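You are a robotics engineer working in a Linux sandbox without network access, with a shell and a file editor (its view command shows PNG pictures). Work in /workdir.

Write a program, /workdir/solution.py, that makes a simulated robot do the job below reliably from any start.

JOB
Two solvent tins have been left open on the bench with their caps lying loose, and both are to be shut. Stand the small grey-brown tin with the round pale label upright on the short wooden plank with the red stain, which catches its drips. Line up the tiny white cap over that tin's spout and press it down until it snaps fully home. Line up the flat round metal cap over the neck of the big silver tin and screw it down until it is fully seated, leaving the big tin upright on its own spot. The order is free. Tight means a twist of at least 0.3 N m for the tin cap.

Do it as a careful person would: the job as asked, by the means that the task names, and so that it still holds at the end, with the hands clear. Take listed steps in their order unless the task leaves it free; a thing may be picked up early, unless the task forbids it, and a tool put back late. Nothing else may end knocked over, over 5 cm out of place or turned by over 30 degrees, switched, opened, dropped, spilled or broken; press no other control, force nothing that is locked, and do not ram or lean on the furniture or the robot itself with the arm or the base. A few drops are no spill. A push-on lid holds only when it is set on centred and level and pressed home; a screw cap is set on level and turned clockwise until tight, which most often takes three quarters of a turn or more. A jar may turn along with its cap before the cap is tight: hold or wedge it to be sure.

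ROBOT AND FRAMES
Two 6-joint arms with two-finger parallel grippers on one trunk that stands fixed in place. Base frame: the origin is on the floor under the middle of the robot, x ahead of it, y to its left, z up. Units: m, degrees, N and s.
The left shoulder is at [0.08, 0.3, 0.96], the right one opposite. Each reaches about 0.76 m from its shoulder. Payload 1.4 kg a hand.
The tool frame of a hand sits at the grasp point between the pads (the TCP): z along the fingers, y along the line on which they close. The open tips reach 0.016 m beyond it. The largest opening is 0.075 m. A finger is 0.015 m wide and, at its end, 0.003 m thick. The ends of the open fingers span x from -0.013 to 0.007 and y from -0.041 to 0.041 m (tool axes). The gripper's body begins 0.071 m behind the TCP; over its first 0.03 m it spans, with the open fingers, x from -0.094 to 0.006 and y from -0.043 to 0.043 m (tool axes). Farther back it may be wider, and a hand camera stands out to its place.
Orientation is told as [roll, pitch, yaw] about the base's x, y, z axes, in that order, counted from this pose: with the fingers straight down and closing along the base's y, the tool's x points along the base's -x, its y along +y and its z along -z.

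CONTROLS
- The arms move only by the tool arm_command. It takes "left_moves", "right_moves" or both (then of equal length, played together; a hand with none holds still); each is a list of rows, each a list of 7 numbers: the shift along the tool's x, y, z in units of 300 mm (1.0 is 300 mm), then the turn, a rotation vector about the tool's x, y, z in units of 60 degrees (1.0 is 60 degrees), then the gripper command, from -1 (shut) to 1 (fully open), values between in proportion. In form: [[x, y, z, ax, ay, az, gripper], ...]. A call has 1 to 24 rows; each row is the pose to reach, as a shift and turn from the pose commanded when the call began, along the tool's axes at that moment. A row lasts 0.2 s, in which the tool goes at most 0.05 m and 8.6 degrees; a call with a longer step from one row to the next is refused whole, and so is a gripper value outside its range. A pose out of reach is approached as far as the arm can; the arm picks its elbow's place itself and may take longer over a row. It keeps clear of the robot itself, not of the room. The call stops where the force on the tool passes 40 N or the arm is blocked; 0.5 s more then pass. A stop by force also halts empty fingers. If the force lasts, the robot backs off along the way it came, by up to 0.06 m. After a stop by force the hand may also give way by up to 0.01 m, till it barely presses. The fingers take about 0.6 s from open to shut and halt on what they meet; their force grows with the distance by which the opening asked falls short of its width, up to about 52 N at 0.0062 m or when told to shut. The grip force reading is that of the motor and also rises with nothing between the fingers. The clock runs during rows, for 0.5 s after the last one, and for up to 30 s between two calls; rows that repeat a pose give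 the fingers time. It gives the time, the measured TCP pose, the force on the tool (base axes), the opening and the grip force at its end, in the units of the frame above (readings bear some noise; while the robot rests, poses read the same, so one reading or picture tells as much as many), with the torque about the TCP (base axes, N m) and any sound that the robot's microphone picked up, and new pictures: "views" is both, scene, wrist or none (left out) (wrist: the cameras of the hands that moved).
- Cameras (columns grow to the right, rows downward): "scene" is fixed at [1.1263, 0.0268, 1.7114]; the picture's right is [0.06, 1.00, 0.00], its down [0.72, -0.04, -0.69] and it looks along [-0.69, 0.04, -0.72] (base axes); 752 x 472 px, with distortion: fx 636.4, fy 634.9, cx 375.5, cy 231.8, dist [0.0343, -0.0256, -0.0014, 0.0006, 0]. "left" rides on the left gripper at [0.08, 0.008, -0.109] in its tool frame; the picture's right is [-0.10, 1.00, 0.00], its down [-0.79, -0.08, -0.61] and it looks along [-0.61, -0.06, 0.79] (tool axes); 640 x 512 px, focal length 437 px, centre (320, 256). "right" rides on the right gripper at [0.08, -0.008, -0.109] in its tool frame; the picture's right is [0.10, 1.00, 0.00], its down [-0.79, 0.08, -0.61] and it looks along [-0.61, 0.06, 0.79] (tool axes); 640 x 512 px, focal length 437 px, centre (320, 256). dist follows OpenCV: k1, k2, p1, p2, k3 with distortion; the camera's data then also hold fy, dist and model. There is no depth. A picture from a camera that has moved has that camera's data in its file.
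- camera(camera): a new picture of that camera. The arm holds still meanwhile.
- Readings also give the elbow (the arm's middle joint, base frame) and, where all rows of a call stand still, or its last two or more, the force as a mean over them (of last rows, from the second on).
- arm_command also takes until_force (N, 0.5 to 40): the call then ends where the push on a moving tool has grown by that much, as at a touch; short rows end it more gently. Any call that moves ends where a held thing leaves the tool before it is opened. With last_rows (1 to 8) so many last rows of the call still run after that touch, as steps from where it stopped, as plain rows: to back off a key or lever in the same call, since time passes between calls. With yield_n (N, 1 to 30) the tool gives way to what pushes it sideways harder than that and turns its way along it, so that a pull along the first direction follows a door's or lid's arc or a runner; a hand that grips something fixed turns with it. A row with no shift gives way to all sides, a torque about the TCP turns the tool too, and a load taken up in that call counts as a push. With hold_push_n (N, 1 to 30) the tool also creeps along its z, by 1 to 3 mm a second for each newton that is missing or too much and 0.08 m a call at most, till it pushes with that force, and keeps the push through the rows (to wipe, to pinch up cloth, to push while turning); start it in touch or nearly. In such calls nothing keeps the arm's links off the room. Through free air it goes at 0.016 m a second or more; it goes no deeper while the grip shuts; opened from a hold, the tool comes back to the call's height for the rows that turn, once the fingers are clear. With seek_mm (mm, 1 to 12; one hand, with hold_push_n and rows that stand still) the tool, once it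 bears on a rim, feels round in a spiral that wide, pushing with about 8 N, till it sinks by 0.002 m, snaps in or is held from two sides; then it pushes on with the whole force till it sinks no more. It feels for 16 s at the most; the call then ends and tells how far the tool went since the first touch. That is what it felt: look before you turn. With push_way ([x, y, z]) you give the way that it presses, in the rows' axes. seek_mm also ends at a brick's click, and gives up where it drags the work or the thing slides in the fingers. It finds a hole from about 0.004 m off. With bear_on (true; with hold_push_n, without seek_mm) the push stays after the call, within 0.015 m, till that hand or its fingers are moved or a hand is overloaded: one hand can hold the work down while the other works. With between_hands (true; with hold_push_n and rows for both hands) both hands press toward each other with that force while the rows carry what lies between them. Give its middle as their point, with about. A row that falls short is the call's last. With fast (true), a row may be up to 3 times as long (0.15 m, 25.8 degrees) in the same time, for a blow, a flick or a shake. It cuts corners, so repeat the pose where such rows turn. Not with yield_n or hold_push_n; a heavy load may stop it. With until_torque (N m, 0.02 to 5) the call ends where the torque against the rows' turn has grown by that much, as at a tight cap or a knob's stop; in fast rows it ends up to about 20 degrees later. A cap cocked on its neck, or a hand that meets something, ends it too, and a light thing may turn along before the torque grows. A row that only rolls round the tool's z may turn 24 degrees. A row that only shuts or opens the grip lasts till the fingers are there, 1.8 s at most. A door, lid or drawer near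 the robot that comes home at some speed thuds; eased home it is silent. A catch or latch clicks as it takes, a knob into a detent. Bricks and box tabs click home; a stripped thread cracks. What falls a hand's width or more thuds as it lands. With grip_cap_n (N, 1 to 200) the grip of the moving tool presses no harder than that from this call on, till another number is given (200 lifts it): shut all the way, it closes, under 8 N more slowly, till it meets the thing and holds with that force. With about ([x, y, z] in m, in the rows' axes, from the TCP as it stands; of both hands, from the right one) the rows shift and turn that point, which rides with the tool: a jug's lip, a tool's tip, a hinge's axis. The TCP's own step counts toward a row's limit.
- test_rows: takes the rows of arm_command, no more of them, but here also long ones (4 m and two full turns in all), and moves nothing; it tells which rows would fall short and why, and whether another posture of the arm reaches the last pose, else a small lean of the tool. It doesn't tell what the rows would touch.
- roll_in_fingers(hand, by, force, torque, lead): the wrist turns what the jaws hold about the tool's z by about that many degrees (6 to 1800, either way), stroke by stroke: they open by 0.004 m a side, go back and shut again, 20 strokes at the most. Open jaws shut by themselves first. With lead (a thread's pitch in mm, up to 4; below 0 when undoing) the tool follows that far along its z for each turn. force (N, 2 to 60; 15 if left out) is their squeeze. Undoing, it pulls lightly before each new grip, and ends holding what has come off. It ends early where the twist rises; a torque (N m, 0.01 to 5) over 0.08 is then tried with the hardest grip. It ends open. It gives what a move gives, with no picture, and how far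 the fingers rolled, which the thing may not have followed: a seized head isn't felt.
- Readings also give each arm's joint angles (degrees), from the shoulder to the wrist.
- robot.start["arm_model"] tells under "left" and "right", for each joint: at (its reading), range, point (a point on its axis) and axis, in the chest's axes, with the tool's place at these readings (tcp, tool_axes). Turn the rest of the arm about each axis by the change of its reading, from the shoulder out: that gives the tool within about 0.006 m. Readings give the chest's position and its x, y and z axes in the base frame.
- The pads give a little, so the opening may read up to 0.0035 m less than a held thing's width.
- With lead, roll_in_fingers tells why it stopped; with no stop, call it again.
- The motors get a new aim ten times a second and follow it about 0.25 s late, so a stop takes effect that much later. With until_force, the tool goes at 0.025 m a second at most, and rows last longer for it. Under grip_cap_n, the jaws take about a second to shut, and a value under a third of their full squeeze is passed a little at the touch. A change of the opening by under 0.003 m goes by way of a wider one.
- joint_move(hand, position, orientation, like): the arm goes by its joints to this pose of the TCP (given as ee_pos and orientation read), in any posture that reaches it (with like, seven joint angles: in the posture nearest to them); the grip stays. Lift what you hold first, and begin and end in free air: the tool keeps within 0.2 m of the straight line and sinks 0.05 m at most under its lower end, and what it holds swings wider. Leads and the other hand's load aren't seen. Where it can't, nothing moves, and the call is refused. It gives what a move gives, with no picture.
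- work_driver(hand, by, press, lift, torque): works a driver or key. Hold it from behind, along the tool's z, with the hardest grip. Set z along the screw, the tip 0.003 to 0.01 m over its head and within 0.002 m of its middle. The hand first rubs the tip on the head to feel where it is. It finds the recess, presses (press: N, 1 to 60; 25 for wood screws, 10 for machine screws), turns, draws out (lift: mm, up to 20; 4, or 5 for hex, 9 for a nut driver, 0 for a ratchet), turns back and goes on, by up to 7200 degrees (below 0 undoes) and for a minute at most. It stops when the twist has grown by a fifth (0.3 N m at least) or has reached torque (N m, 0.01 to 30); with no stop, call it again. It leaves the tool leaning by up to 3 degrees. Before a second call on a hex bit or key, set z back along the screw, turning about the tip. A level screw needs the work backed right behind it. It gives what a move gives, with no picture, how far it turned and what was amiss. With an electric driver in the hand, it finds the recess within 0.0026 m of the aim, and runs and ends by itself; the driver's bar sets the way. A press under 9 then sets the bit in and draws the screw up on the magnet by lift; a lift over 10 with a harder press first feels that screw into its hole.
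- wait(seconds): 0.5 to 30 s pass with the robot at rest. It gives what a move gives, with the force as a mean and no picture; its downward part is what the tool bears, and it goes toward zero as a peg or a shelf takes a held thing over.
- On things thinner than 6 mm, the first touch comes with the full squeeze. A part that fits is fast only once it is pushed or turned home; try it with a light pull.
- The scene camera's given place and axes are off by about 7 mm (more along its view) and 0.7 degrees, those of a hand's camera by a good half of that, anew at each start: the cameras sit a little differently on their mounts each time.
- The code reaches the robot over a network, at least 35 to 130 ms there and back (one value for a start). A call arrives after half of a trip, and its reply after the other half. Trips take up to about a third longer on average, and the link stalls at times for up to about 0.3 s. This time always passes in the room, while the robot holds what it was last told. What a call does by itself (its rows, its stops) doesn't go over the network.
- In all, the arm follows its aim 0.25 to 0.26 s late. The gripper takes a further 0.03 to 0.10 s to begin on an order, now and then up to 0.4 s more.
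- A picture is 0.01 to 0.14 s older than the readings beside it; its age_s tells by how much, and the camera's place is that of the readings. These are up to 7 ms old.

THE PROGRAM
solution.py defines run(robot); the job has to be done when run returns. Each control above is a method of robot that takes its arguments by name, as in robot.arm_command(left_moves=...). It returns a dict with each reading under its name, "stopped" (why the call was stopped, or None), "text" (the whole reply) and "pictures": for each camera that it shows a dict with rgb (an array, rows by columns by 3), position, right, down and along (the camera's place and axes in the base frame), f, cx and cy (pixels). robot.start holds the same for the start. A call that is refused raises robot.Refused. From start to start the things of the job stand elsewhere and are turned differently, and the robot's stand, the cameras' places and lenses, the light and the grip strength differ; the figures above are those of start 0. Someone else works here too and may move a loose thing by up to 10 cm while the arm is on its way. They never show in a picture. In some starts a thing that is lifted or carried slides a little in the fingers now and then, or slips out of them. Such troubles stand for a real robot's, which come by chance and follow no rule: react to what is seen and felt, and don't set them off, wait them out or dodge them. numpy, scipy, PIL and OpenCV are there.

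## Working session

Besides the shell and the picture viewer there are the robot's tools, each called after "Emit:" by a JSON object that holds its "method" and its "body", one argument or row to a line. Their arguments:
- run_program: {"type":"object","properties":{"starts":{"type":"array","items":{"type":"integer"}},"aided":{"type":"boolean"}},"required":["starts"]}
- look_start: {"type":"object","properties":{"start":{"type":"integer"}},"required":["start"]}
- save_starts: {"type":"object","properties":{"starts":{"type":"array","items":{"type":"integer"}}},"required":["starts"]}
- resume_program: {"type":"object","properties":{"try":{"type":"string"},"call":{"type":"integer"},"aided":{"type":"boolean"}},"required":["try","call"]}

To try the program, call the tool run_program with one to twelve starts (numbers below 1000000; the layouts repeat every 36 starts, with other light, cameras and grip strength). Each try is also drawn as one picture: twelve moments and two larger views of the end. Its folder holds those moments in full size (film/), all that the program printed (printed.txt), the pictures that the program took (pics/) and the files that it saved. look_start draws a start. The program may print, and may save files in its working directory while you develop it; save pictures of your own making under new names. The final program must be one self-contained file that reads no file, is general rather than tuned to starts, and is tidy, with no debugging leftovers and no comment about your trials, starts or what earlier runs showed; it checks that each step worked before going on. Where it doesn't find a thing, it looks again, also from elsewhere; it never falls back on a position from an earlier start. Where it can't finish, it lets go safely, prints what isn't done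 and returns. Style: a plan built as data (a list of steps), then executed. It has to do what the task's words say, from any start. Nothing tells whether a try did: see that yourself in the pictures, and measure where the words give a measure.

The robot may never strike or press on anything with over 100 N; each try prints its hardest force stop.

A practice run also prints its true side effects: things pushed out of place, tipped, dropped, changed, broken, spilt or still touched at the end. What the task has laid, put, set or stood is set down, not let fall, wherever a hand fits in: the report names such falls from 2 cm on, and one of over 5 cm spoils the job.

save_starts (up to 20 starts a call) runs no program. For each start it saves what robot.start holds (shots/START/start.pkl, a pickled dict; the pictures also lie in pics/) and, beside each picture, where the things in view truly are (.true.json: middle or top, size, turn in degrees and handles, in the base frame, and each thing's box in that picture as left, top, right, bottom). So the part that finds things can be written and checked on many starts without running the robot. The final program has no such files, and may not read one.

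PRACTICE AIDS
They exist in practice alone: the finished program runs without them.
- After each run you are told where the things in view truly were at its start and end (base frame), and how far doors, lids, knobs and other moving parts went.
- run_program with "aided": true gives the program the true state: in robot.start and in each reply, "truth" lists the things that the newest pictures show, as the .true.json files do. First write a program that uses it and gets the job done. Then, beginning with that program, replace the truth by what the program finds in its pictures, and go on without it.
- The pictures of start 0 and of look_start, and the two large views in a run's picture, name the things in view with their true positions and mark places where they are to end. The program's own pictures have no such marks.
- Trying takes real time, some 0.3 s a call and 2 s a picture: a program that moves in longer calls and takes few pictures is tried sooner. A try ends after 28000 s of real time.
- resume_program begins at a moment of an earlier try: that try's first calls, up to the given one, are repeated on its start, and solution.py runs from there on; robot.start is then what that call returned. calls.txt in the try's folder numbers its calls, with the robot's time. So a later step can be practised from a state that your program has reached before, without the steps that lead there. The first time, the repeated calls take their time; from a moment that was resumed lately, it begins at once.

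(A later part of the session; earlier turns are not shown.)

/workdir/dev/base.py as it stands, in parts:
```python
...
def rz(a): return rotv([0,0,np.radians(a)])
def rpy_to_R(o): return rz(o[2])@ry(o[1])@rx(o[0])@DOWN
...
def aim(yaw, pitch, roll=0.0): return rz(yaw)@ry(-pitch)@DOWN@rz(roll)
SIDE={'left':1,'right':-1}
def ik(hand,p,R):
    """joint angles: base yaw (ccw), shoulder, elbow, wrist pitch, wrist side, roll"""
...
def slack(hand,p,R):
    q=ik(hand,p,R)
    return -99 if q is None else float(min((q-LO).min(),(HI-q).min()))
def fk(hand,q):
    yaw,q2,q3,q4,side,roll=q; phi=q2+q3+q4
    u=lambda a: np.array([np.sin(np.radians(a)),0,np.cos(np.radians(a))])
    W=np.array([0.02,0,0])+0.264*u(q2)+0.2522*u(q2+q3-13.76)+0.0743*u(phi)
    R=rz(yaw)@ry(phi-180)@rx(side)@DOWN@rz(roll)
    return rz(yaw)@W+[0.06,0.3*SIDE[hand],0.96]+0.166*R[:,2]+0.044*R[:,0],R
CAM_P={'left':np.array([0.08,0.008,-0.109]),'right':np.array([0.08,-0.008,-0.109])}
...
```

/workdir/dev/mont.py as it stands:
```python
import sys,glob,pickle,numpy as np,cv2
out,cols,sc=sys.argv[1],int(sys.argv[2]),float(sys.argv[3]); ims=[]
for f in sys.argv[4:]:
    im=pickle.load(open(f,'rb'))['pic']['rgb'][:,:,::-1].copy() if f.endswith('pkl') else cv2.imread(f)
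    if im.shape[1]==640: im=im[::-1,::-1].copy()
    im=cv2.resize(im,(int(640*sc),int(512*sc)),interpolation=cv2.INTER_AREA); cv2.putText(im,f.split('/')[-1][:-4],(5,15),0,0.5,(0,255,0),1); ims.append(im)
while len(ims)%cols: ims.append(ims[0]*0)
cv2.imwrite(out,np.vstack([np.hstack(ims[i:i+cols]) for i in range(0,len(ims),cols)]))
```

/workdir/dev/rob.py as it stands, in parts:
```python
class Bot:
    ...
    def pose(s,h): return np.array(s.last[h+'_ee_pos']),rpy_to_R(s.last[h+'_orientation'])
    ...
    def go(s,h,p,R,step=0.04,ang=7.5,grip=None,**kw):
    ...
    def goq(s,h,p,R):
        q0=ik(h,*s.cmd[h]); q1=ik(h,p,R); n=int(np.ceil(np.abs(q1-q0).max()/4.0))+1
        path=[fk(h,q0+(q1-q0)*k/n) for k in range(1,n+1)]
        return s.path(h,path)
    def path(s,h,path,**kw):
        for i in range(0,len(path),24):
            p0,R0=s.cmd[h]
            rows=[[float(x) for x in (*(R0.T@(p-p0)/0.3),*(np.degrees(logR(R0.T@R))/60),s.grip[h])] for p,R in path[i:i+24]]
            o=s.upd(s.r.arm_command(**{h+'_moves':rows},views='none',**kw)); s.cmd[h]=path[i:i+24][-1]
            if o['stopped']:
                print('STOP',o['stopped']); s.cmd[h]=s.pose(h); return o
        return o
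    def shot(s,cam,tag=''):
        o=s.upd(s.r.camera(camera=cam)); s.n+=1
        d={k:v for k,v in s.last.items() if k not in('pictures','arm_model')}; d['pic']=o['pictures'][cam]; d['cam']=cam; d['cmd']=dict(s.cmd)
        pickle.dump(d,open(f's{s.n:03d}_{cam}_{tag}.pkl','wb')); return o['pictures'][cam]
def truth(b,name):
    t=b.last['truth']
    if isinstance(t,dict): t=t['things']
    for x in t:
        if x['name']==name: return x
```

View /workdir/pics/a.png

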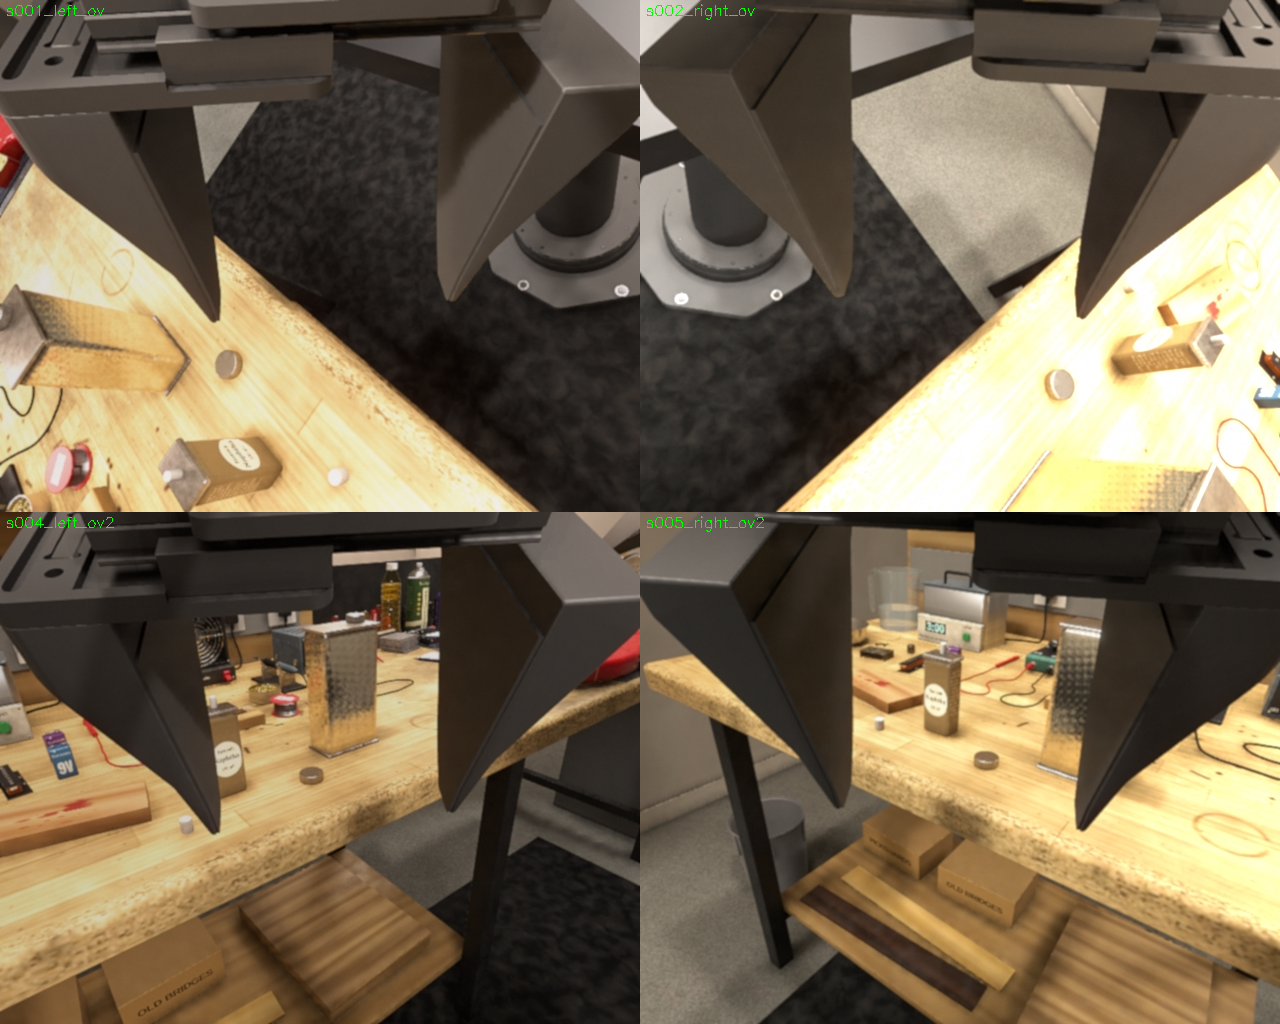

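View /workdir/pics/b.png

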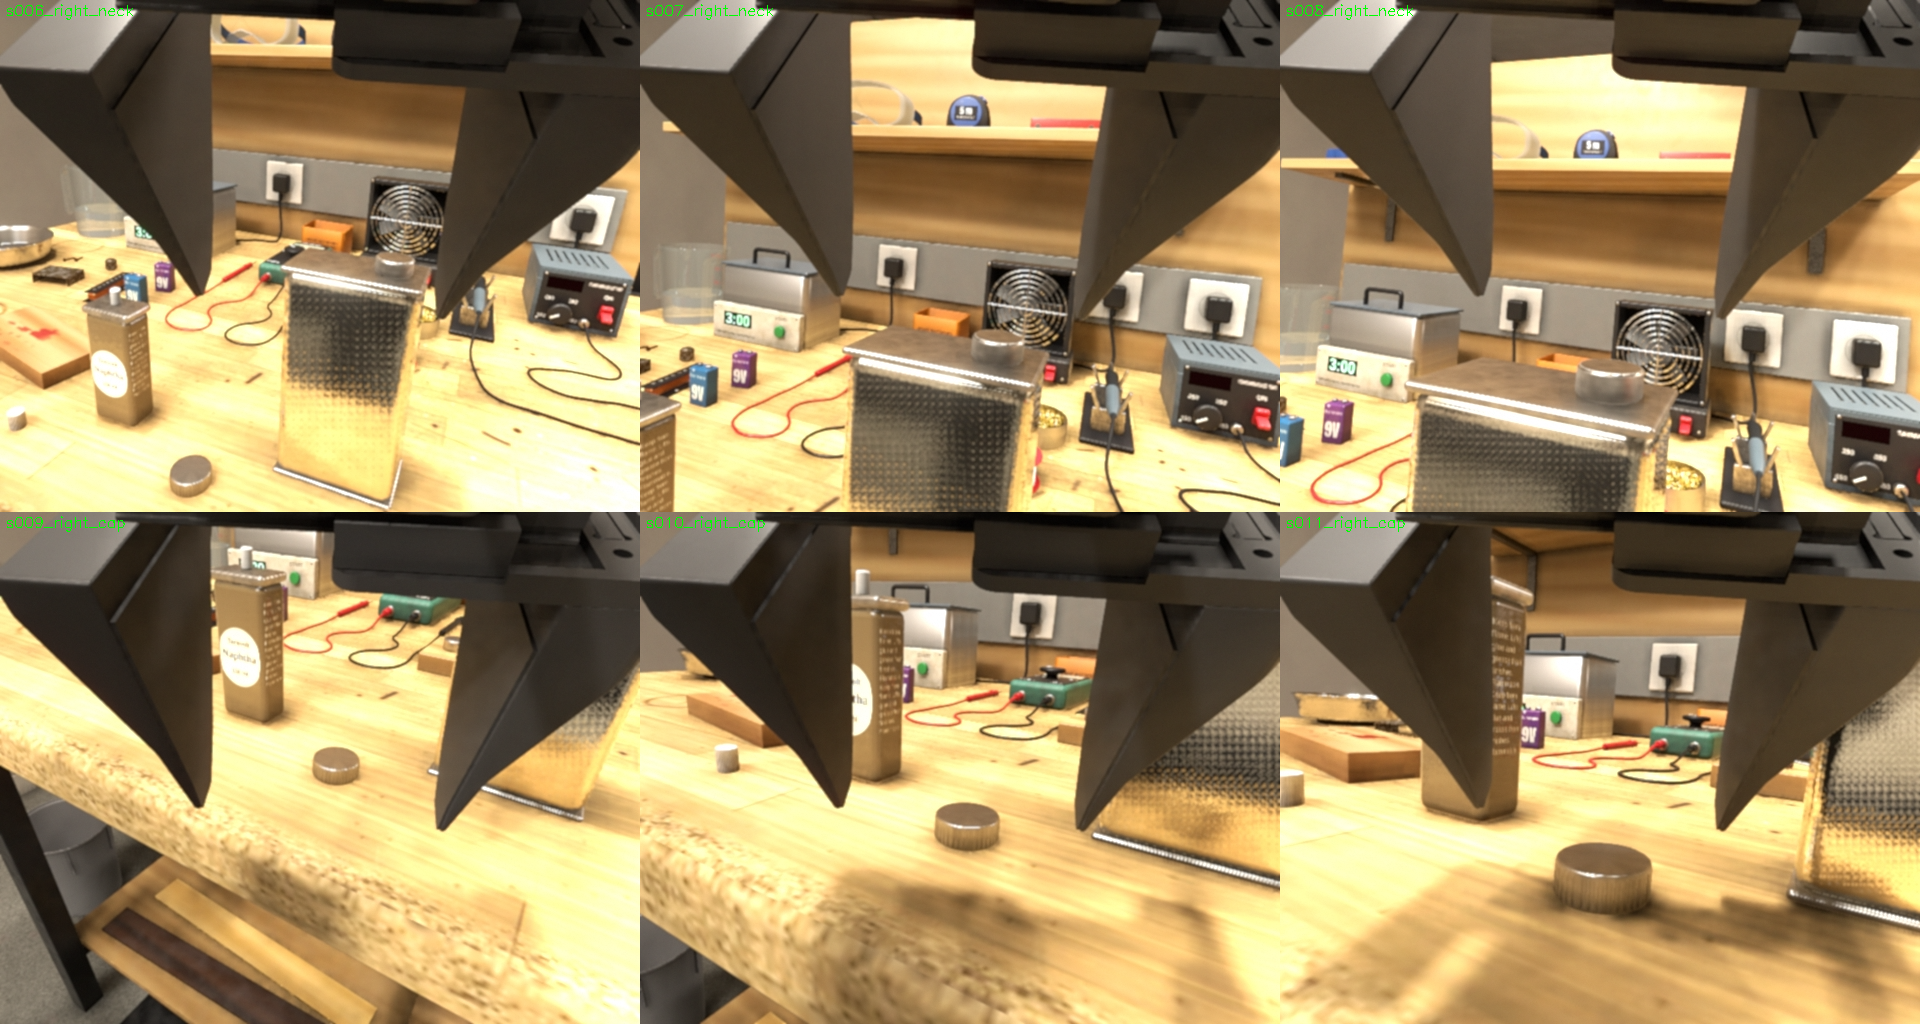

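View /workdir/pics/c.png

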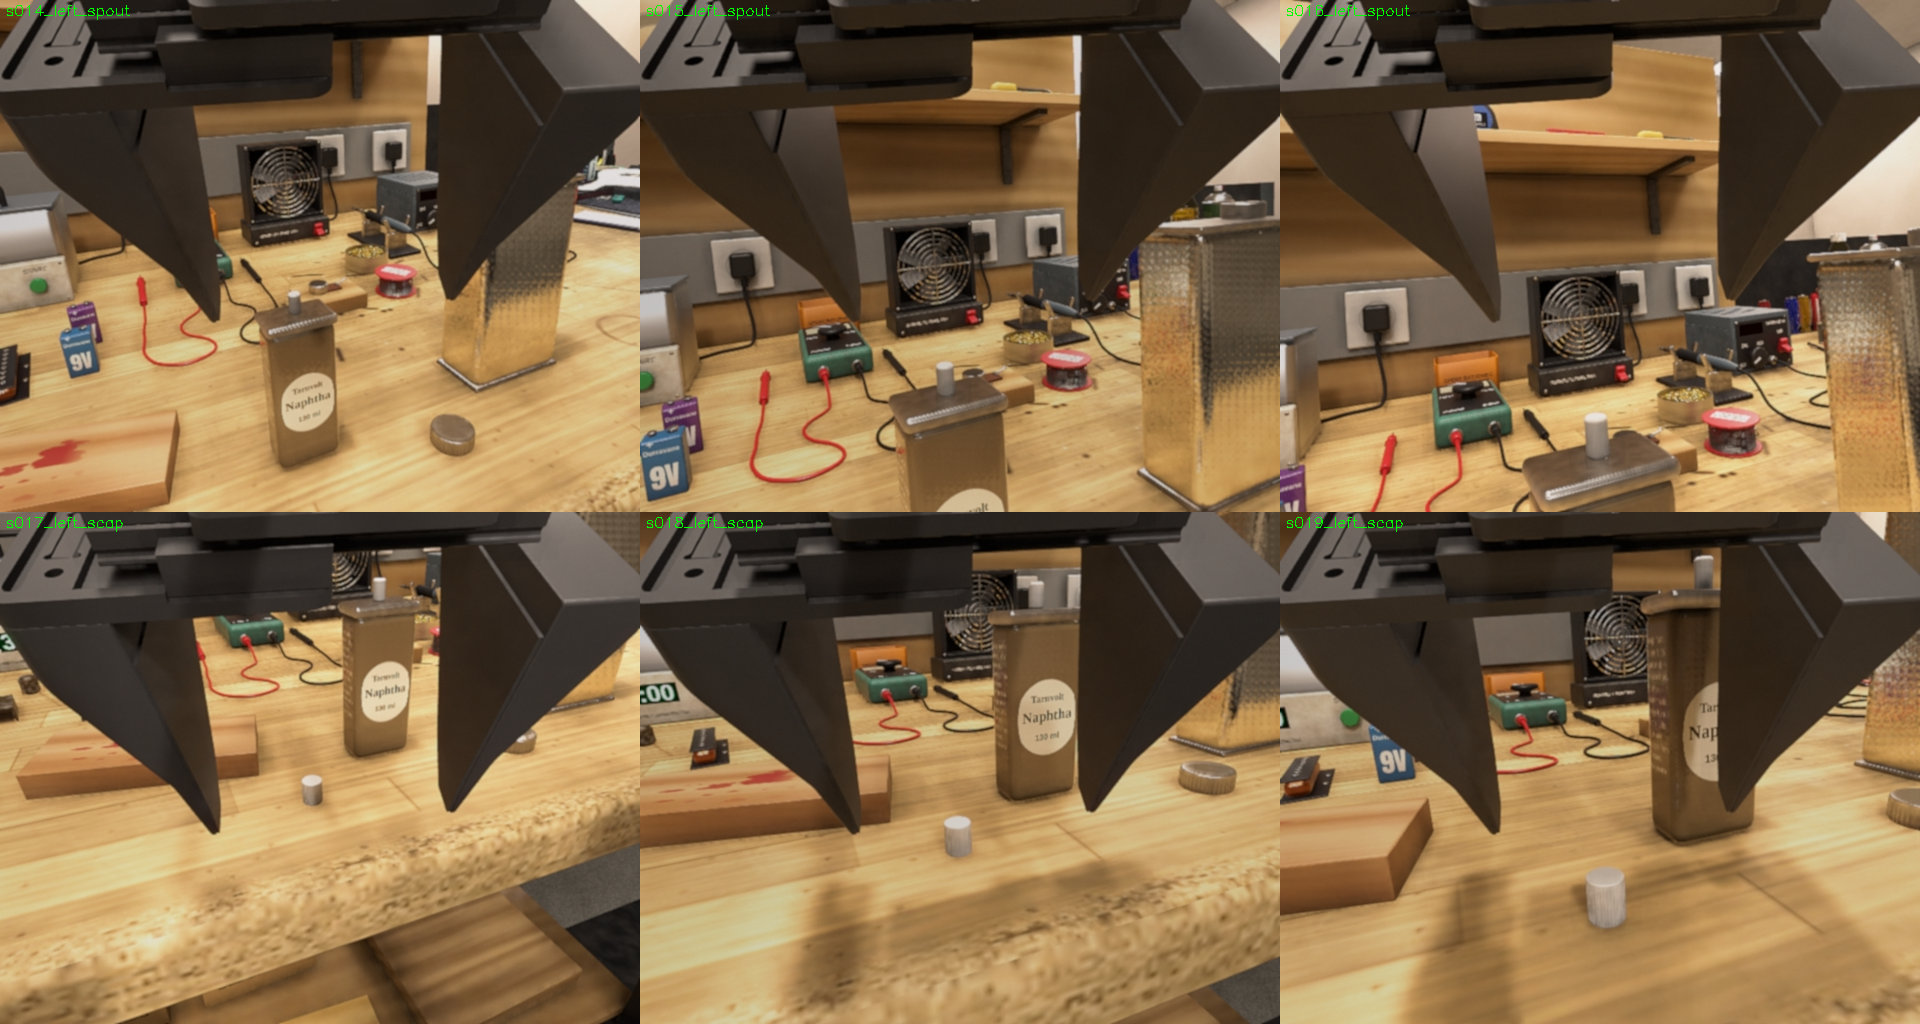

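```bash
cd /workdir && cat > dev/viz.py <<'E'
import sys; sys.path.insert(0,'/workdir/dev')
from base import *
def camof(pic): return np.array(pic['position'],float), np.array([pic['right'],pic['down'],pic['along']],float).T
def proj(pic,P,cam=None):
    c,C=cam or camof(pic); X=(np.atleast_2d(P)-c)@C; x=X[:,:2]/X[:,2:]
    if 'dist' in pic:
        k1,k2,p1,p2,k3=pic['dist']; r2=(x**2).sum(1)[:,None]; a,b=x[:,:1],x[:,1:]
        x=x*(1+k1*r2+k2*r2**2)+np.hstack([2*p1*a*b+p2*(r2+2*a*a),p1*(r2+2*b*b)+2*p2*a*b])
    return x*[pic['f'],pic.get('fy',pic['f'])]+[pic['cx'],pic['cy']]
def boxlines(c,size,yaw):
    V=np.array([[x,y,z] for x in(-1,1) for y in(-1,1) for z in(-1,1)])*np.array(size)/2@rz(yaw).T+c
    return [V[[i,j]] for i in range(8) for j in range(i) if bin(i^j).count('1')==1]
def circ(c,r,n=32): 
    a=np.linspace(0,2*np.pi,n+1); return np.c_[np.cos(a)*r,np.sin(a)*r,0*a]+c
def draw(im,pic,lines,cam=None,col=(0,255,0),sc=1):
    for L in lines:
        c,C=cam or camof(pic)
        if ((L-c)@C[:,2]).min()<0.02: continue
        cv2.polylines(im,[np.int32(((proj(pic,L,cam)+0.5)*sc-0.5)*16)],False,col,1,cv2.LINE_AA,4)
def truthlines(T):
    L=[]
    for t in T:
        if 'size' not in t: continue
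        c=np.array(t['centre'])
        if 'cap' in t['name']: L+=[circ(c+[0,0,s*t['size'][2]/2],t['size'][0]/2) for s in(-1,1)]
        else: L+=boxlines(c,t['size'],t['yaw'])
    return L
if __name__=='__main__':
    ims=[]
    for f in sys.argv[3:]:
        d=pickle.load(open(f,'rb')); im=d['pic']['rgb'][:,:,::-1].copy(); draw(im,d['pic'],truthlines(d['truth']))
        im=im[::-1,::-1].copy() if im.shape[1]==640 else cv2.resize(im,(640,512)); ims.append(im)
    cols=int(sys.argv[2])
    while len(ims)%cols: ims.append(ims[0]*0)
    cv2.imwrite(sys.argv[1],np.vstack([np.hstack(ims[i:i+cols]) for i in range(0,len(ims),cols)]))
E
R=runs/004_start0; python3 dev/viz.py pics/a.png 3 $R/s005* $R/s006* $R/s011* $R/s004* $R/s014* $R/s019*
```

```text
(no output)
```

View /workdir/pics/a.png

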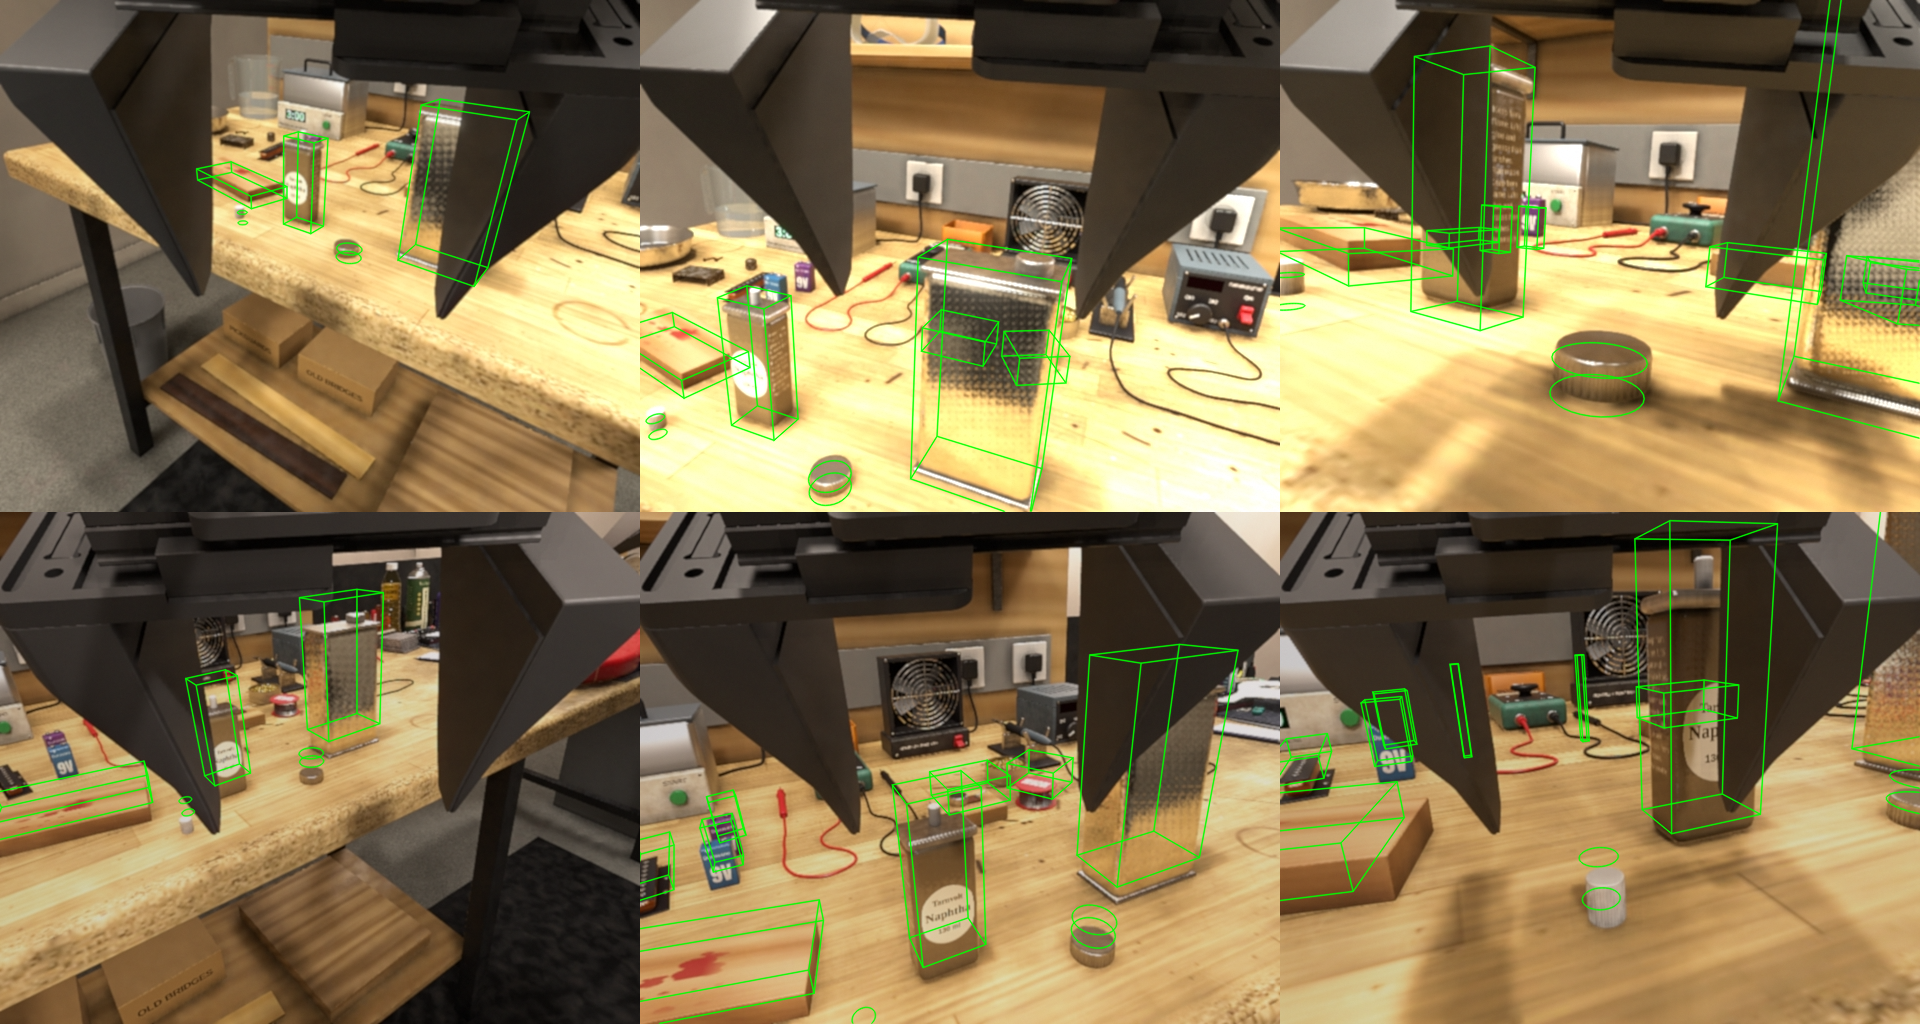

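```bash
cd /workdir && cat > dev/e2.py <<'E'
def run(robot):
    b=Bot(robot)
    for h in SIDE:
        p,R=b.pose(h); b.go(h,p+[-0.02,0,0.12],R)
    ex=truth(b,'thinner tin')['centre'][0]-0.15
    rng=np.random.default_rng(1)
    for h,s in SIDE.items():
        home=fk(h,[0,-10,85,75,0,0]); b.goq(h,*home); b.shot(h,'cal'); n=0
        while n<22:
            p=np.array([rng.uniform(ex-0.12,ex+0.15),s*rng.uniform(0.02,0.4),rng.uniform(0.98,1.2)])
            R=aim(-s*rng.uniform(-35,70),rng.uniform(10,70),rng.uniform(-50,50)*(rng.random()<0.5))
            if slack(h,p,R)<0: continue
            q0=ik(h,*b.cmd[h]); q1=ik(h,p,R); ok=True
            for t in np.linspace(0,1,20):
                pp,RR=fk(h,q0+(q1-q0)*t)
                for k in (pp,pp+RR@CAM_P[h],pp+RR@[0,0.05,0],pp+RR@[0,-0.05,0],pp+RR@[-0.04,0.05,-0.08],pp+RR@[-0.04,-0.05,-0.08]):
                    if k[0]>ex+0.06 and k[2]<1.125 or k[2]<0.96: ok=False
            if not ok: continue
            b.goq(h,p,R); b.shot(h,'cal'); n+=1
        b.goq(h,*home)
    b.shot('scene')
    b.goq('right',np.array([ex-0.0,-0.06,1.13]),aim(10,60)); b.goq('left',np.array([ex-0.03,0.11,1.13]),aim(-80,50)); b.shot('left','side'); b.shot('right','side')
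    b.go('right',*b.cmd['right'],grip=-1); b.r.wait(seconds=0.5); b.shot('left','side'); b.shot('right','shut'); b.shot('scene')
E
cat dev/base.py dev/rob.py dev/e2.py > solution.py
```

```text
(no output)
```

Emit:
{"method": "run_program", "body": {
  "starts": [0,26],
  "aided": true
}}

```text
start 0: the program ran to its end; ended at 168 s after 106 calls; force stops 0; side effects: none; picture: runs/005_start0/film.png
truly, at the start (base frame, m): naphtha tin middle [0.62, 0.08, 0.962], turned -90.0 degrees; finish test plank middle [0.666, 0.246, 0.91], turned -102.0 degrees; thinner tin middle [0.64, -0.12, 0.993], turned -90.0 degrees; spout cap middle [0.57, 0.15, 0.908], turned -90.0 degrees; tin cap middle [0.58, -0.02, 0.906], turned -90.0 degrees; nine volt battery middle [0.81, 0.235, 0.924], turned -90.0 degrees; spare pickup middle [0.83, 0.3, 0.908], turned -82.0 degrees; grimy bridge cover middle [0.825, 0.4, 0.908], turned -78.0 degrees
truly, at the end (base frame, m): naphtha tin middle [0.62, 0.08, 0.962], turned -90.0 degrees; finish test plank middle [0.666, 0.246, 0.91], turned -102.0 degrees; thinner tin middle [0.64, -0.12, 0.993], turned -90.0 degrees; tin cap middle [0.58, -0.02, 0.906], turned -90.0 degrees; spout cap middle [0.57, 0.15, 0.908], turned -90.0 degrees; solder spool middle [0.82, -0.13, 0.917], turned -150.0 degrees; wiring block middle [0.83, -0.035, 0.916], turned -90.0 degrees; nine volt battery middle [0.81, 0.235, 0.924], turned -90.0 degrees; black probe lead middle [0.855, 0.048, 0.903]

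start 26: the program ran to its end; ended at 168 s after 108 calls; force stops 0; side effects: none; picture: runs/005_start26/film.png
truly, at the start (base frame, m): naphtha tin middle [0.52, 0.03, 0.962], turned -90.0 degrees; finish test plank middle [0.498, 0.31, 0.91], turned -110.0 degrees; thinner tin middle [0.54, -0.17, 0.993], turned -90.0 degrees; spout cap middle [0.47, 0.1, 0.908], turned -90.0 degrees; tin cap middle [0.48, -0.07, 0.906], turned -90.0 degrees; nine volt battery middle [0.71, 0.185, 0.924], turned -90.0 degrees; grimy bridge cover middle [0.725, 0.35, 0.908], turned -78.0 degrees; spare pickup middle [0.73, 0.25, 0.908], turned -82.0 degrees; solder spool middle [0.72, -0.18, 0.917], turned -150.0 degrees
truly, at the end (base frame, m): naphtha tin middle [0.52, 0.03, 0.962], turned -90.0 degrees; thinner tin middle [0.54, -0.17, 0.993], turned -90.0 degrees; tin cap middle [0.48, -0.07, 0.906], turned -90.0 degrees; spout cap middle [0.47, 0.1, 0.908], turned -90.0 degrees; wiring block middle [0.73, -0.085, 0.916], turned -90.0 degrees; nine volt battery middle [0.71, 0.185, 0.924], turned -90.0 degrees; solder spool middle [0.72, -0.18, 0.917], turned -150.0 degrees; black probe lead middle [0.755, -0.002, 0.903]
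```

```bash
cd /workdir; R=runs/005_start0; ls $R/s04[7-9]* $R/s05*; python3 dev/mont.py pics/a.png 2 1 $R/s048* $R/s049* $R/s050* $R/s051*
```

```text
runs/005_start0/s047_scene_.pkl
runs/005_start0/s048_left_side.pkl
runs/005_start0/s049_right_side.pkl
runs/005_start0/s050_left_side.pkl
runs/005_start0/s051_right_shut.pkl
runs/005_start0/s052_scene_.pkl
```

View /workdir/pics/a.png

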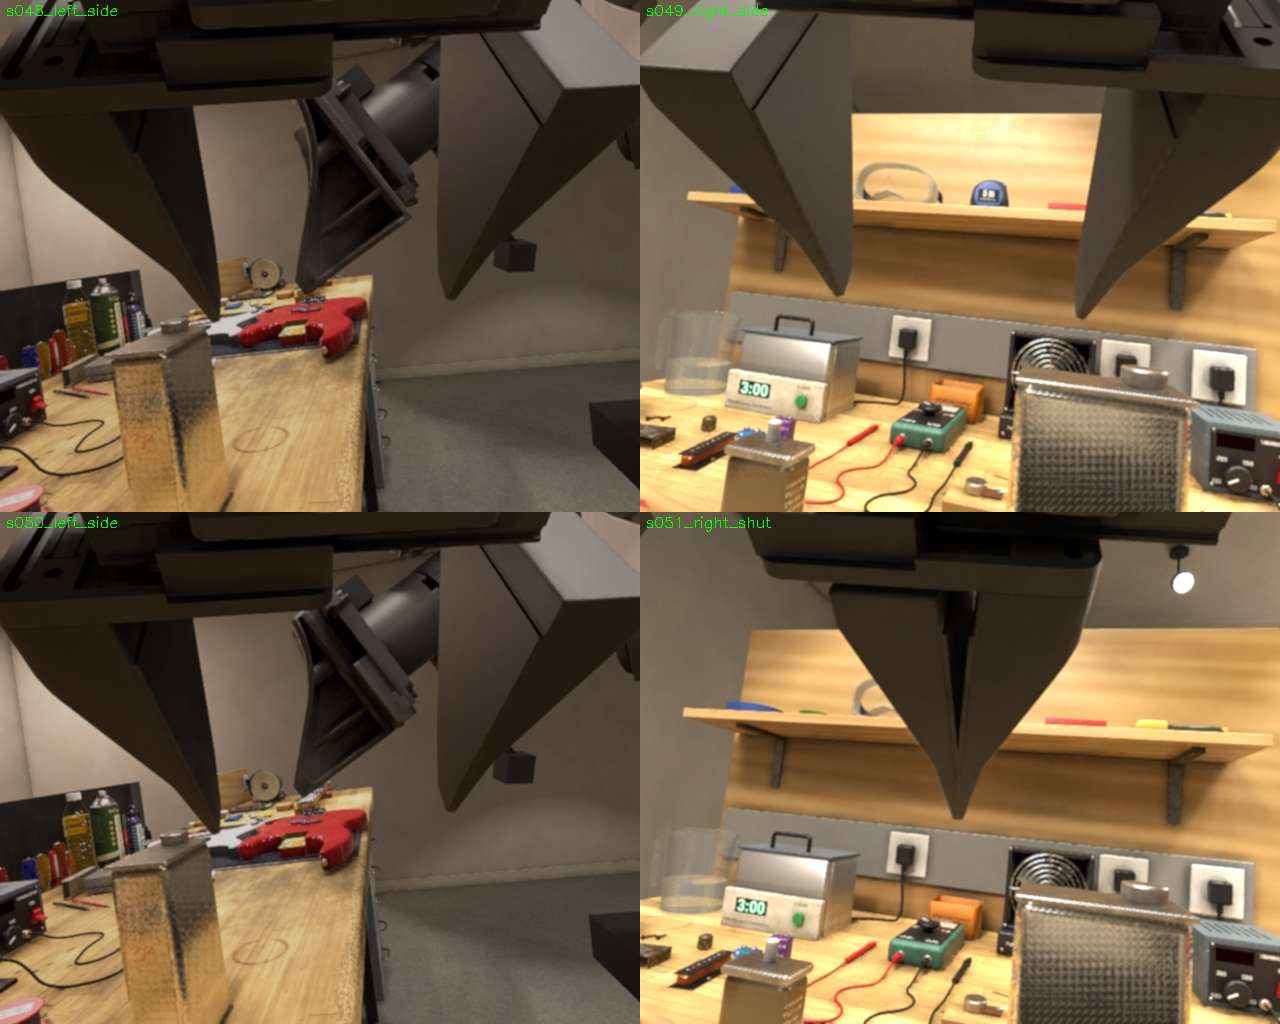

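```bash
cd /workdir && cat > dev/ba.py <<'E'
import sys,glob; sys.path.insert(0,'/workdir/dev')
from viz import *
import scipy.sparse as sp
from scipy.sparse.csgraph import connected_components
def gmask(h):
    m=np.full((512,640),255,np.uint8)
    P=np.array([[0,0],[640,0],[640,165],[560,220],[445,330],[428,325],[455,100],[325,88],[325,25],[222,25],[222,295],[195,310],[0,105]])
    if h=='left': P=np.c_[640-P[:,0],P[:,1]+10]; P[:2,1]=0
    cv2.fillPoly(m,[np.int32(P)],0); return m[::-1,::-1].copy()
sift=cv2.SIFT_create(1500,contrastThreshold=0.02)
def feats(d):
    pic=d['pic']; g=cv2.cvtColor(pic['rgb'],cv2.COLOR_RGB2GRAY)
    k,de=sift.detectAndCompute(g,gmask(d['cam']) if d['cam']!='scene' else None)
    uv=np.array([x.pt for x in k])-0.25
    K=np.array([[pic['f'],0,pic['cx']-0.5],[0,pic.get('fy',pic['f']),pic['cy']-0.5],[0,0,1]])
    x=cv2.undistortPoints(uv[:,None],K,np.array(pic.get('dist',np.zeros(5)),float))[:,0]
    de=np.sqrt(de/de.sum(1,keepdims=True))
    return x,de.astype(np.float32)
def match(D,F):
    off=np.cumsum([0]+[len(f[0]) for f in F]); E=[]
    for i in range(len(D)):
        for j in range(i):
            ci,Ci=camof(D[i]['pic']); cj,Cj=camof(D[j]['pic'])
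            if Ci[:,2]@Cj[:,2]<0.45: continue
            S=F[i][1]@F[j][1].T; a=S.argmax(1); s1=S.max(1); back=S.argmax(0); S[np.arange(len(a)),a]=0; s2=S.max(1)
            ok=np.where((back[a]==np.arange(len(a)))&((1-s1)<0.64*(1-s2)))[0]
            if len(ok)<15: continue
            Em,inl=cv2.findEssentialMat(F[i][0][ok],F[j][0][a[ok]],np.eye(3),cv2.USAC_FAST,0.999,1.0/437)
            if inl is None or inl.sum()<15: continue
            ok=ok[inl.ravel()>0]; E.append(np.c_[off[i]+ok,off[j]+a[ok]])
    E=np.vstack(E); n=off[-1]; _,lab=connected_components(sp.coo_matrix((np.ones(len(E)),E.T),(n,n)),False)
    cam=np.repeat(np.arange(len(D)),np.diff(off)); x=np.vstack([f[0] for f in F])
    cnt=np.bincount(lab); dup=np.bincount(np.unique(lab*1000+cam)//1000,minlength=len(cnt))
    keep=(cnt[lab]>=3)&(dup[lab]==cnt[lab]); _,pt=np.unique(lab[keep],return_inverse=True)
    return cam[keep],pt,x[keep]
def tri(c,C,cam,pt,x,w=None):
    d=np.einsum('nij,nj->ni',C[cam],np.c_[x,np.ones(len(x))]); d/=np.linalg.norm(d,axis=1)[:,None]
    M=np.eye(3)-d[:,:,None]*d[:,None,:]; n=pt.max()+1
    A=np.zeros((n,3,3)); b=np.zeros((n,3)); np.add.at(A,pt,M); np.add.at(b,pt,np.einsum('nij,nj->ni',M,c[cam]))
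    return np.linalg.solve(A+1e-9*np.eye(3),b[...,None])[...,0]
def skew(v):
    S=np.zeros(v.shape[:-1]+(3,3)); S[...,0,1]=-v[...,2];S[...,0,2]=v[...,1];S[...,1,0]=v[...,2];S[...,1,2]=-v[...,0];S[...,2,0]=-v[...,1];S[...,2,1]=v[...,0]; return S
def ba(model,th,sig,cam,pt,x,iters=12,verbose=False,X=None):
    """model(th)-> c,C,G (G: 6N x P jacobian: world shift, world rotation)"""
    c,C,G=model(th); N=len(c)
    if X is None: X=tri(c,C,cam,pt,x)
    n=len(X); sc0=30
    for it in range(iters):
        c,C,G=model(th); V=X[pt]-c[cam]; Y=np.einsum('nij,ni->nj',C[cam],V); z=np.maximum(Y[:,2],0.05)
        r=(Y[:,:2]/z[:,None]-x)*437; e=np.linalg.norm(r,axis=1); s=max(0.7,sc0*0.45**it); w=1/(1+(e/s)**2)/0.5**2*(Y[:,2]>0.06)
        Jp=np.zeros((len(x),2,3)); Jp[:,0,0]=Jp[:,1,1]=437/z; Jp[:,:,2]=-437*Y[:,:2]/z[:,None]**2
        JX=Jp@C[cam].transpose(0,2,1); Jc=np.concatenate([-JX,JX@skew(V)],2)
        A=np.zeros((n,3,3)); np.add.at(A,pt,JX.transpose(0,2,1)@JX*w[:,None,None]); Ai=np.linalg.inv(A+np.eye(3)*10)
        gX=np.zeros((n,3)); np.add.at(gX,pt,np.einsum('nij,ni->nj',JX,r*w[:,None]))
        U=np.zeros((N,6,6)); np.add.at(U,cam,Jc.transpose(0,2,1)@Jc*w[:,None,None])
        gc=np.zeros((N,6)); np.add.at(gc,cam,np.einsum('nij,ni->nj',Jc,r*w[:,None]))
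        B=np.zeros((N,6,n,3)); B[cam,:,pt,:]=Jc.transpose(0,2,1)@JX*w[:,None,None]
        BA=np.einsum('apj,pjk->apk',B.reshape(6*N,n,3),Ai,optimize=True).reshape(6*N,-1); B=B.reshape(6*N,-1)
        from scipy.linalg import block_diag
        S=block_diag(*U)-BA@B.T; g=gc.ravel()-BA@gX.ravel()
        H=G.T@S@G+np.diag(1/sig**2); d=-np.linalg.solve(H,G.T@g+th/sig**2); th=th+d
        X=X-np.einsum('pij,pj->pi',Ai,gX+(B.T@(G@d)).reshape(n,3))
        if verbose: print(it,np.median(e).round(3),(e<1.5).mean().round(3))
    return th,X,e,np.linalg.inv(H)
def load(run):
    fs=sorted(glob.glob(run+'/s*_cal.pkl')); D=[pickle.load(open(f,'rb')) for f in fs]
    cf=run+'/tracks.pkl'
    if not os.path.exists(cf):
        F=[feats(d) for d in D]; pickle.dump(match(D,F),open(cf,'wb'))
    return D,pickle.load(open(cf,'rb'))
E
cat > dev/t2.py <<'E'
from ba import *
np.set_printoptions(precision=2,suppress=True,linewidth=200)
run=sys.argv[1]; t=time.time(); D,(cam,pt,x)=load(run); print(len(D),len(cam),pt.max(),np.bincount(cam),time.time()-t)
c0=np.array([camof(d['pic'])[0] for d in D]); C0=np.array([Rot.from_matrix(camof(d['pic'])[1]).as_matrix() for d in D]); N=len(D)
def model(th):
    t=th.reshape(N,6); return c0+t[:,:3],Rot.from_rotvec(t[:,3:]).as_matrix()@C0,np.eye(6*N)
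th,X,e,cov=ba(model,np.zeros(6*N),np.tile([.008]*3+[.05]*3,N),cam,pt,x,14,True)
c,C,_=model(th)
pickle.dump((c,C,X,cov),open(run+'/free.pkl','wb'))
for i,d in enumerate(D):
    h=d['cam']; R=rpy_to_R(d[h+'_orientation']); t=th.reshape(N,6)[i]
    print(h[0],np.array(d[h+'_joint angles'])[[0,1,3,4,5,6]].round(),'dp',t[:3]*1000,'rot tool',np.degrees(R.T@t[3:]),(e[cam==i]<1.5).sum())
m=(abs(X[:,2]-0.9)<0.015)&(X[:,0]<0.85)&(X[:,0]>0.45); A=np.c_[X[m,:2]-[0.6,0],np.ones(m.sum())]
print(m.sum(),least_squares(lambda p:A@p-X[m,2],[0,0,0.9],loss='cauchy',f_scale=0.001).x*1000)
E
python3 dev/t2.py runs/005_start0
```

```text
46 12532 2649 [491 220 538 277 113 371 468 320 204 351 401 502 348 338 233 222 162 271 206 273 302 226 393 295 260 213 262 246 178 226 212 276 308 248 307 144 341  66 192 210 105 219 160 357  72 405] 102.06270027160645
0 3.485 0.188
1 0.872 0.746
2 0.461 0.844
3 0.36 0.873
4 0.31 0.889
5 0.282 0.9
6 0.257 0.902
7 0.248 0.904
8 0.243 0.904
9 0.241 0.904
10 0.24 0.904
11 0.239 0.905
12 0.238 0.904
13 0.238 0.904
l [ -0. -10.  85.  75.  90.  -0.] dp [0.51 2.21 0.69] rot tool [ 0.53 -1.8   0.25] 459
l [  2.  10.  97.  38.  64. -33.] dp [ 1.33 -0.28  1.9 ] rot tool [-0.87 -1.33  1.05] 206
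l [16. 19. 76. 63. 93.  8.] dp [-0.    0.32 -1.84] rot tool [ 0.89 -1.55 -0.01] 508
l [-10.  -9.  97.  46.  99.   8.] dp [-2.27  2.32  3.09] rot tool [ 0.98 -1.56  0.07] 255
l [  4.  22.  56.  46. 106.  41.] dp [-5.89  2.05  1.96] rot tool [ 1.62 -0.4  -0.32] 95
l [17.  1. 66. 68. 96.  6.] dp [ 0.39 -0.1   3.17] rot tool [ 0.76 -1.55 -0.16] 335
l [ 24.   4. 103.  42. 108.  27.] dp [-2.21 -0.3   1.5 ] rot tool [ 1.55 -0.9  -0.56] 433
l [ -3.  -8. 100.  28.  78.  -6.] dp [-0.6   1.34  4.67] rot tool [ 0.34 -1.52  0.73] 278
l [  5.  30.  56.  82.  68. -38.] dp [ 2.61 -0.93 -3.45] rot tool [-1.13 -1.45  0.87] 200
l [  2.  15.  54.  81. 102.  20.] dp [-1.04  1.52  0.22] rot tool [ 1.54 -1.18  0.  ] 322
l [ 34.  14.  75.  67. 106.  33.] dp [-1.94 -1.62  0.56] rot tool [ 1.8  -0.68 -0.53] 388
l [ 28.  -1. 100.  52. 119.  13.] dp [-2.37 -3.14  1.09] rot tool [ 1.42 -1.17 -0.8 ] 473
l [  4.   1.  95.  59.  90. -36.] dp [ 1.86 -2.56 -0.15] rot tool [-0.98 -1.91  0.27] 331
l [-22.  -1.  78.  58.  72.  -6.] dp [-0.21  4.79  1.74] rot tool [ 0.17 -1.49  1.17] 288
l [-11.   7.  82.  35.  78.  39.] dp [-5.25  4.71  0.55] rot tool [ 1.54 -0.76  0.99] 206
l [ 19.   7.  98.  36. 110.  24.] dp [-2.64  0.15  1.82] rot tool [ 1.44 -0.92 -0.65] 190
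l [ 16. -21. 116.  22. 121.  15.] dp [-3.98 -1.19  5.31] rot tool [ 1.39 -1.12 -0.92] 140
l [-2. 13. 76. 79. 94. 50.] dp [-4.88  1.64 -1.27] rot tool [ 2.02 -0.52  0.31] 261
l [ 20.   0. 110.  23.  74. -26.] dp [ 0.06 -2.59  3.74] rot tool [-0.59 -1.53  0.61] 183
l [-1. 36. 48. 85. 88. 35.] dp [-3.93  1.92 -4.02] rot tool [ 1.65 -0.95  0.55] 261
l [ 13.  12.  77.  47.  92. -44.] dp [ 0.34 -2.72  2.61] rot tool [-1.02 -1.45 -0.02] 268
l [ 26.  17.  56.  83.  80. -22.] dp [ 2.61 -3.39 -1.48] rot tool [-0.42 -1.83  0.45] 212
l [14. -0. 86. 52. 89. -2.] dp [ 0.05 -1.    1.58] rot tool [ 0.66 -1.66  0.45] 361
r [  0. -10.  85.  75.  90.  -0.] dp [2.58 0.67 0.36] rot tool [0.65 1.47 0.28] 266
r [-16.  -7. 108.  21.  80. -10.] dp [ 1.61  0.68 -0.67] rot tool [0.38 1.67 0.44] 232
r [ 15. -16. 123.   5. 102.   5.] dp [ 1.8  -2.21 -1.26] rot tool [ 0.77  1.59 -0.09] 168
r [ 23.   2. 106.  29.  55.   5.] dp [1.05 0.21 0.01] rot tool [1.07 1.11 1.32] 248
r [ 14.  11.  88.  47. 101.  16.] dp [ 1.77 -0.86 -1.59] rot tool [ 0.76  1.52 -0.14] 216
r [-31.   4. 106.  33.  29. -48.] dp [-0.95  4.12 -0.24] rot tool [0.13 1.01 1.52] 147
r [-19.  -1. 110.  24.  55. -27.] dp [-0.57  1.24 -0.64] rot tool [0.34 1.43 1.18] 205
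r [ 28.  -1.  97.  53.  82. -54.] dp [-1.33 -0.25 -2.38] rot tool [-0.65  1.19  0.71] 198
r [ -7.   6.  88.  53.  62. -37.] dp [-0.29  2.66 -0.92] rot tool [-0.14  1.43  0.86] 254
r [ 6.  2. 91. 37. 88. -2.] dp [ 1.94 -1.06 -1.82] rot tool [0.66 1.69 0.38] 259
r [ 34.   5. 100.  34.  78. -14.] dp [ 0.93 -0.89 -1.12] rot tool [0.43 1.61 0.79] 239
r [ 12.   2. 113.   4.  90.   0.] dp [ 1.26  0.13 -1.67] rot tool [0.46 1.8  0.14] 254
r [-22.   0.  81.  42.  42. -26.] dp [ 2.73  2.53 -0.21] rot tool [0.16 1.34 1.34] 101
r [  6.   7.  89.  50.  92. -23.] dp [ 1.11 -0.54 -1.5 ] rot tool [-0.05  1.54  0.38] 328
r [ -7.   9.  66.  60.  36. -39.] dp [-0.34  1.16 -0.18] rot tool [0.03 1.19 1.43] 46
r [-0.  7. 92. 56. 96. 12.] dp [ 2.22 -1.66 -0.89] rot tool [0.88 1.48 0.3 ] 172
r [ 2. -6. 93. 49. 84. 24.] dp [ 2.91 -1.06 -0.91] rot tool [1.49 1.18 0.47] 183
r [ 22.   7.  97.   8.  66. -12.] dp [ 0.09 -1.38 -2.34] rot tool [0.64 1.68 1.01] 92
r [ 16.   8. 106.   7.  86.  -3.] dp [ 0.66  0.69 -1.56] rot tool [0.43 1.79 0.3 ] 173
r [ 29.   2. 115.   7. 105.  10.] dp [ 2.62 -2.95 -1.75] rot tool [ 0.84  1.66 -0.08] 136
r [ 12. -11. 107.  39.  83.   6.] dp [ 1.55  1.05 -0.79] rot tool [0.84 1.52 0.34] 324
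r [ 33.  -2. 116.  22. 140.  75.] dp [ 2.55 -5.76 -1.38] rot tool [ 1.49  0.23 -0.86] 65
r [ 16. -13. 121.  24.  86.   4.] dp [ 1.41  0.36 -0.57] rot tool [0.7  1.51 0.35] 376
1036 [ -7.7   -3.91 895.67]
```

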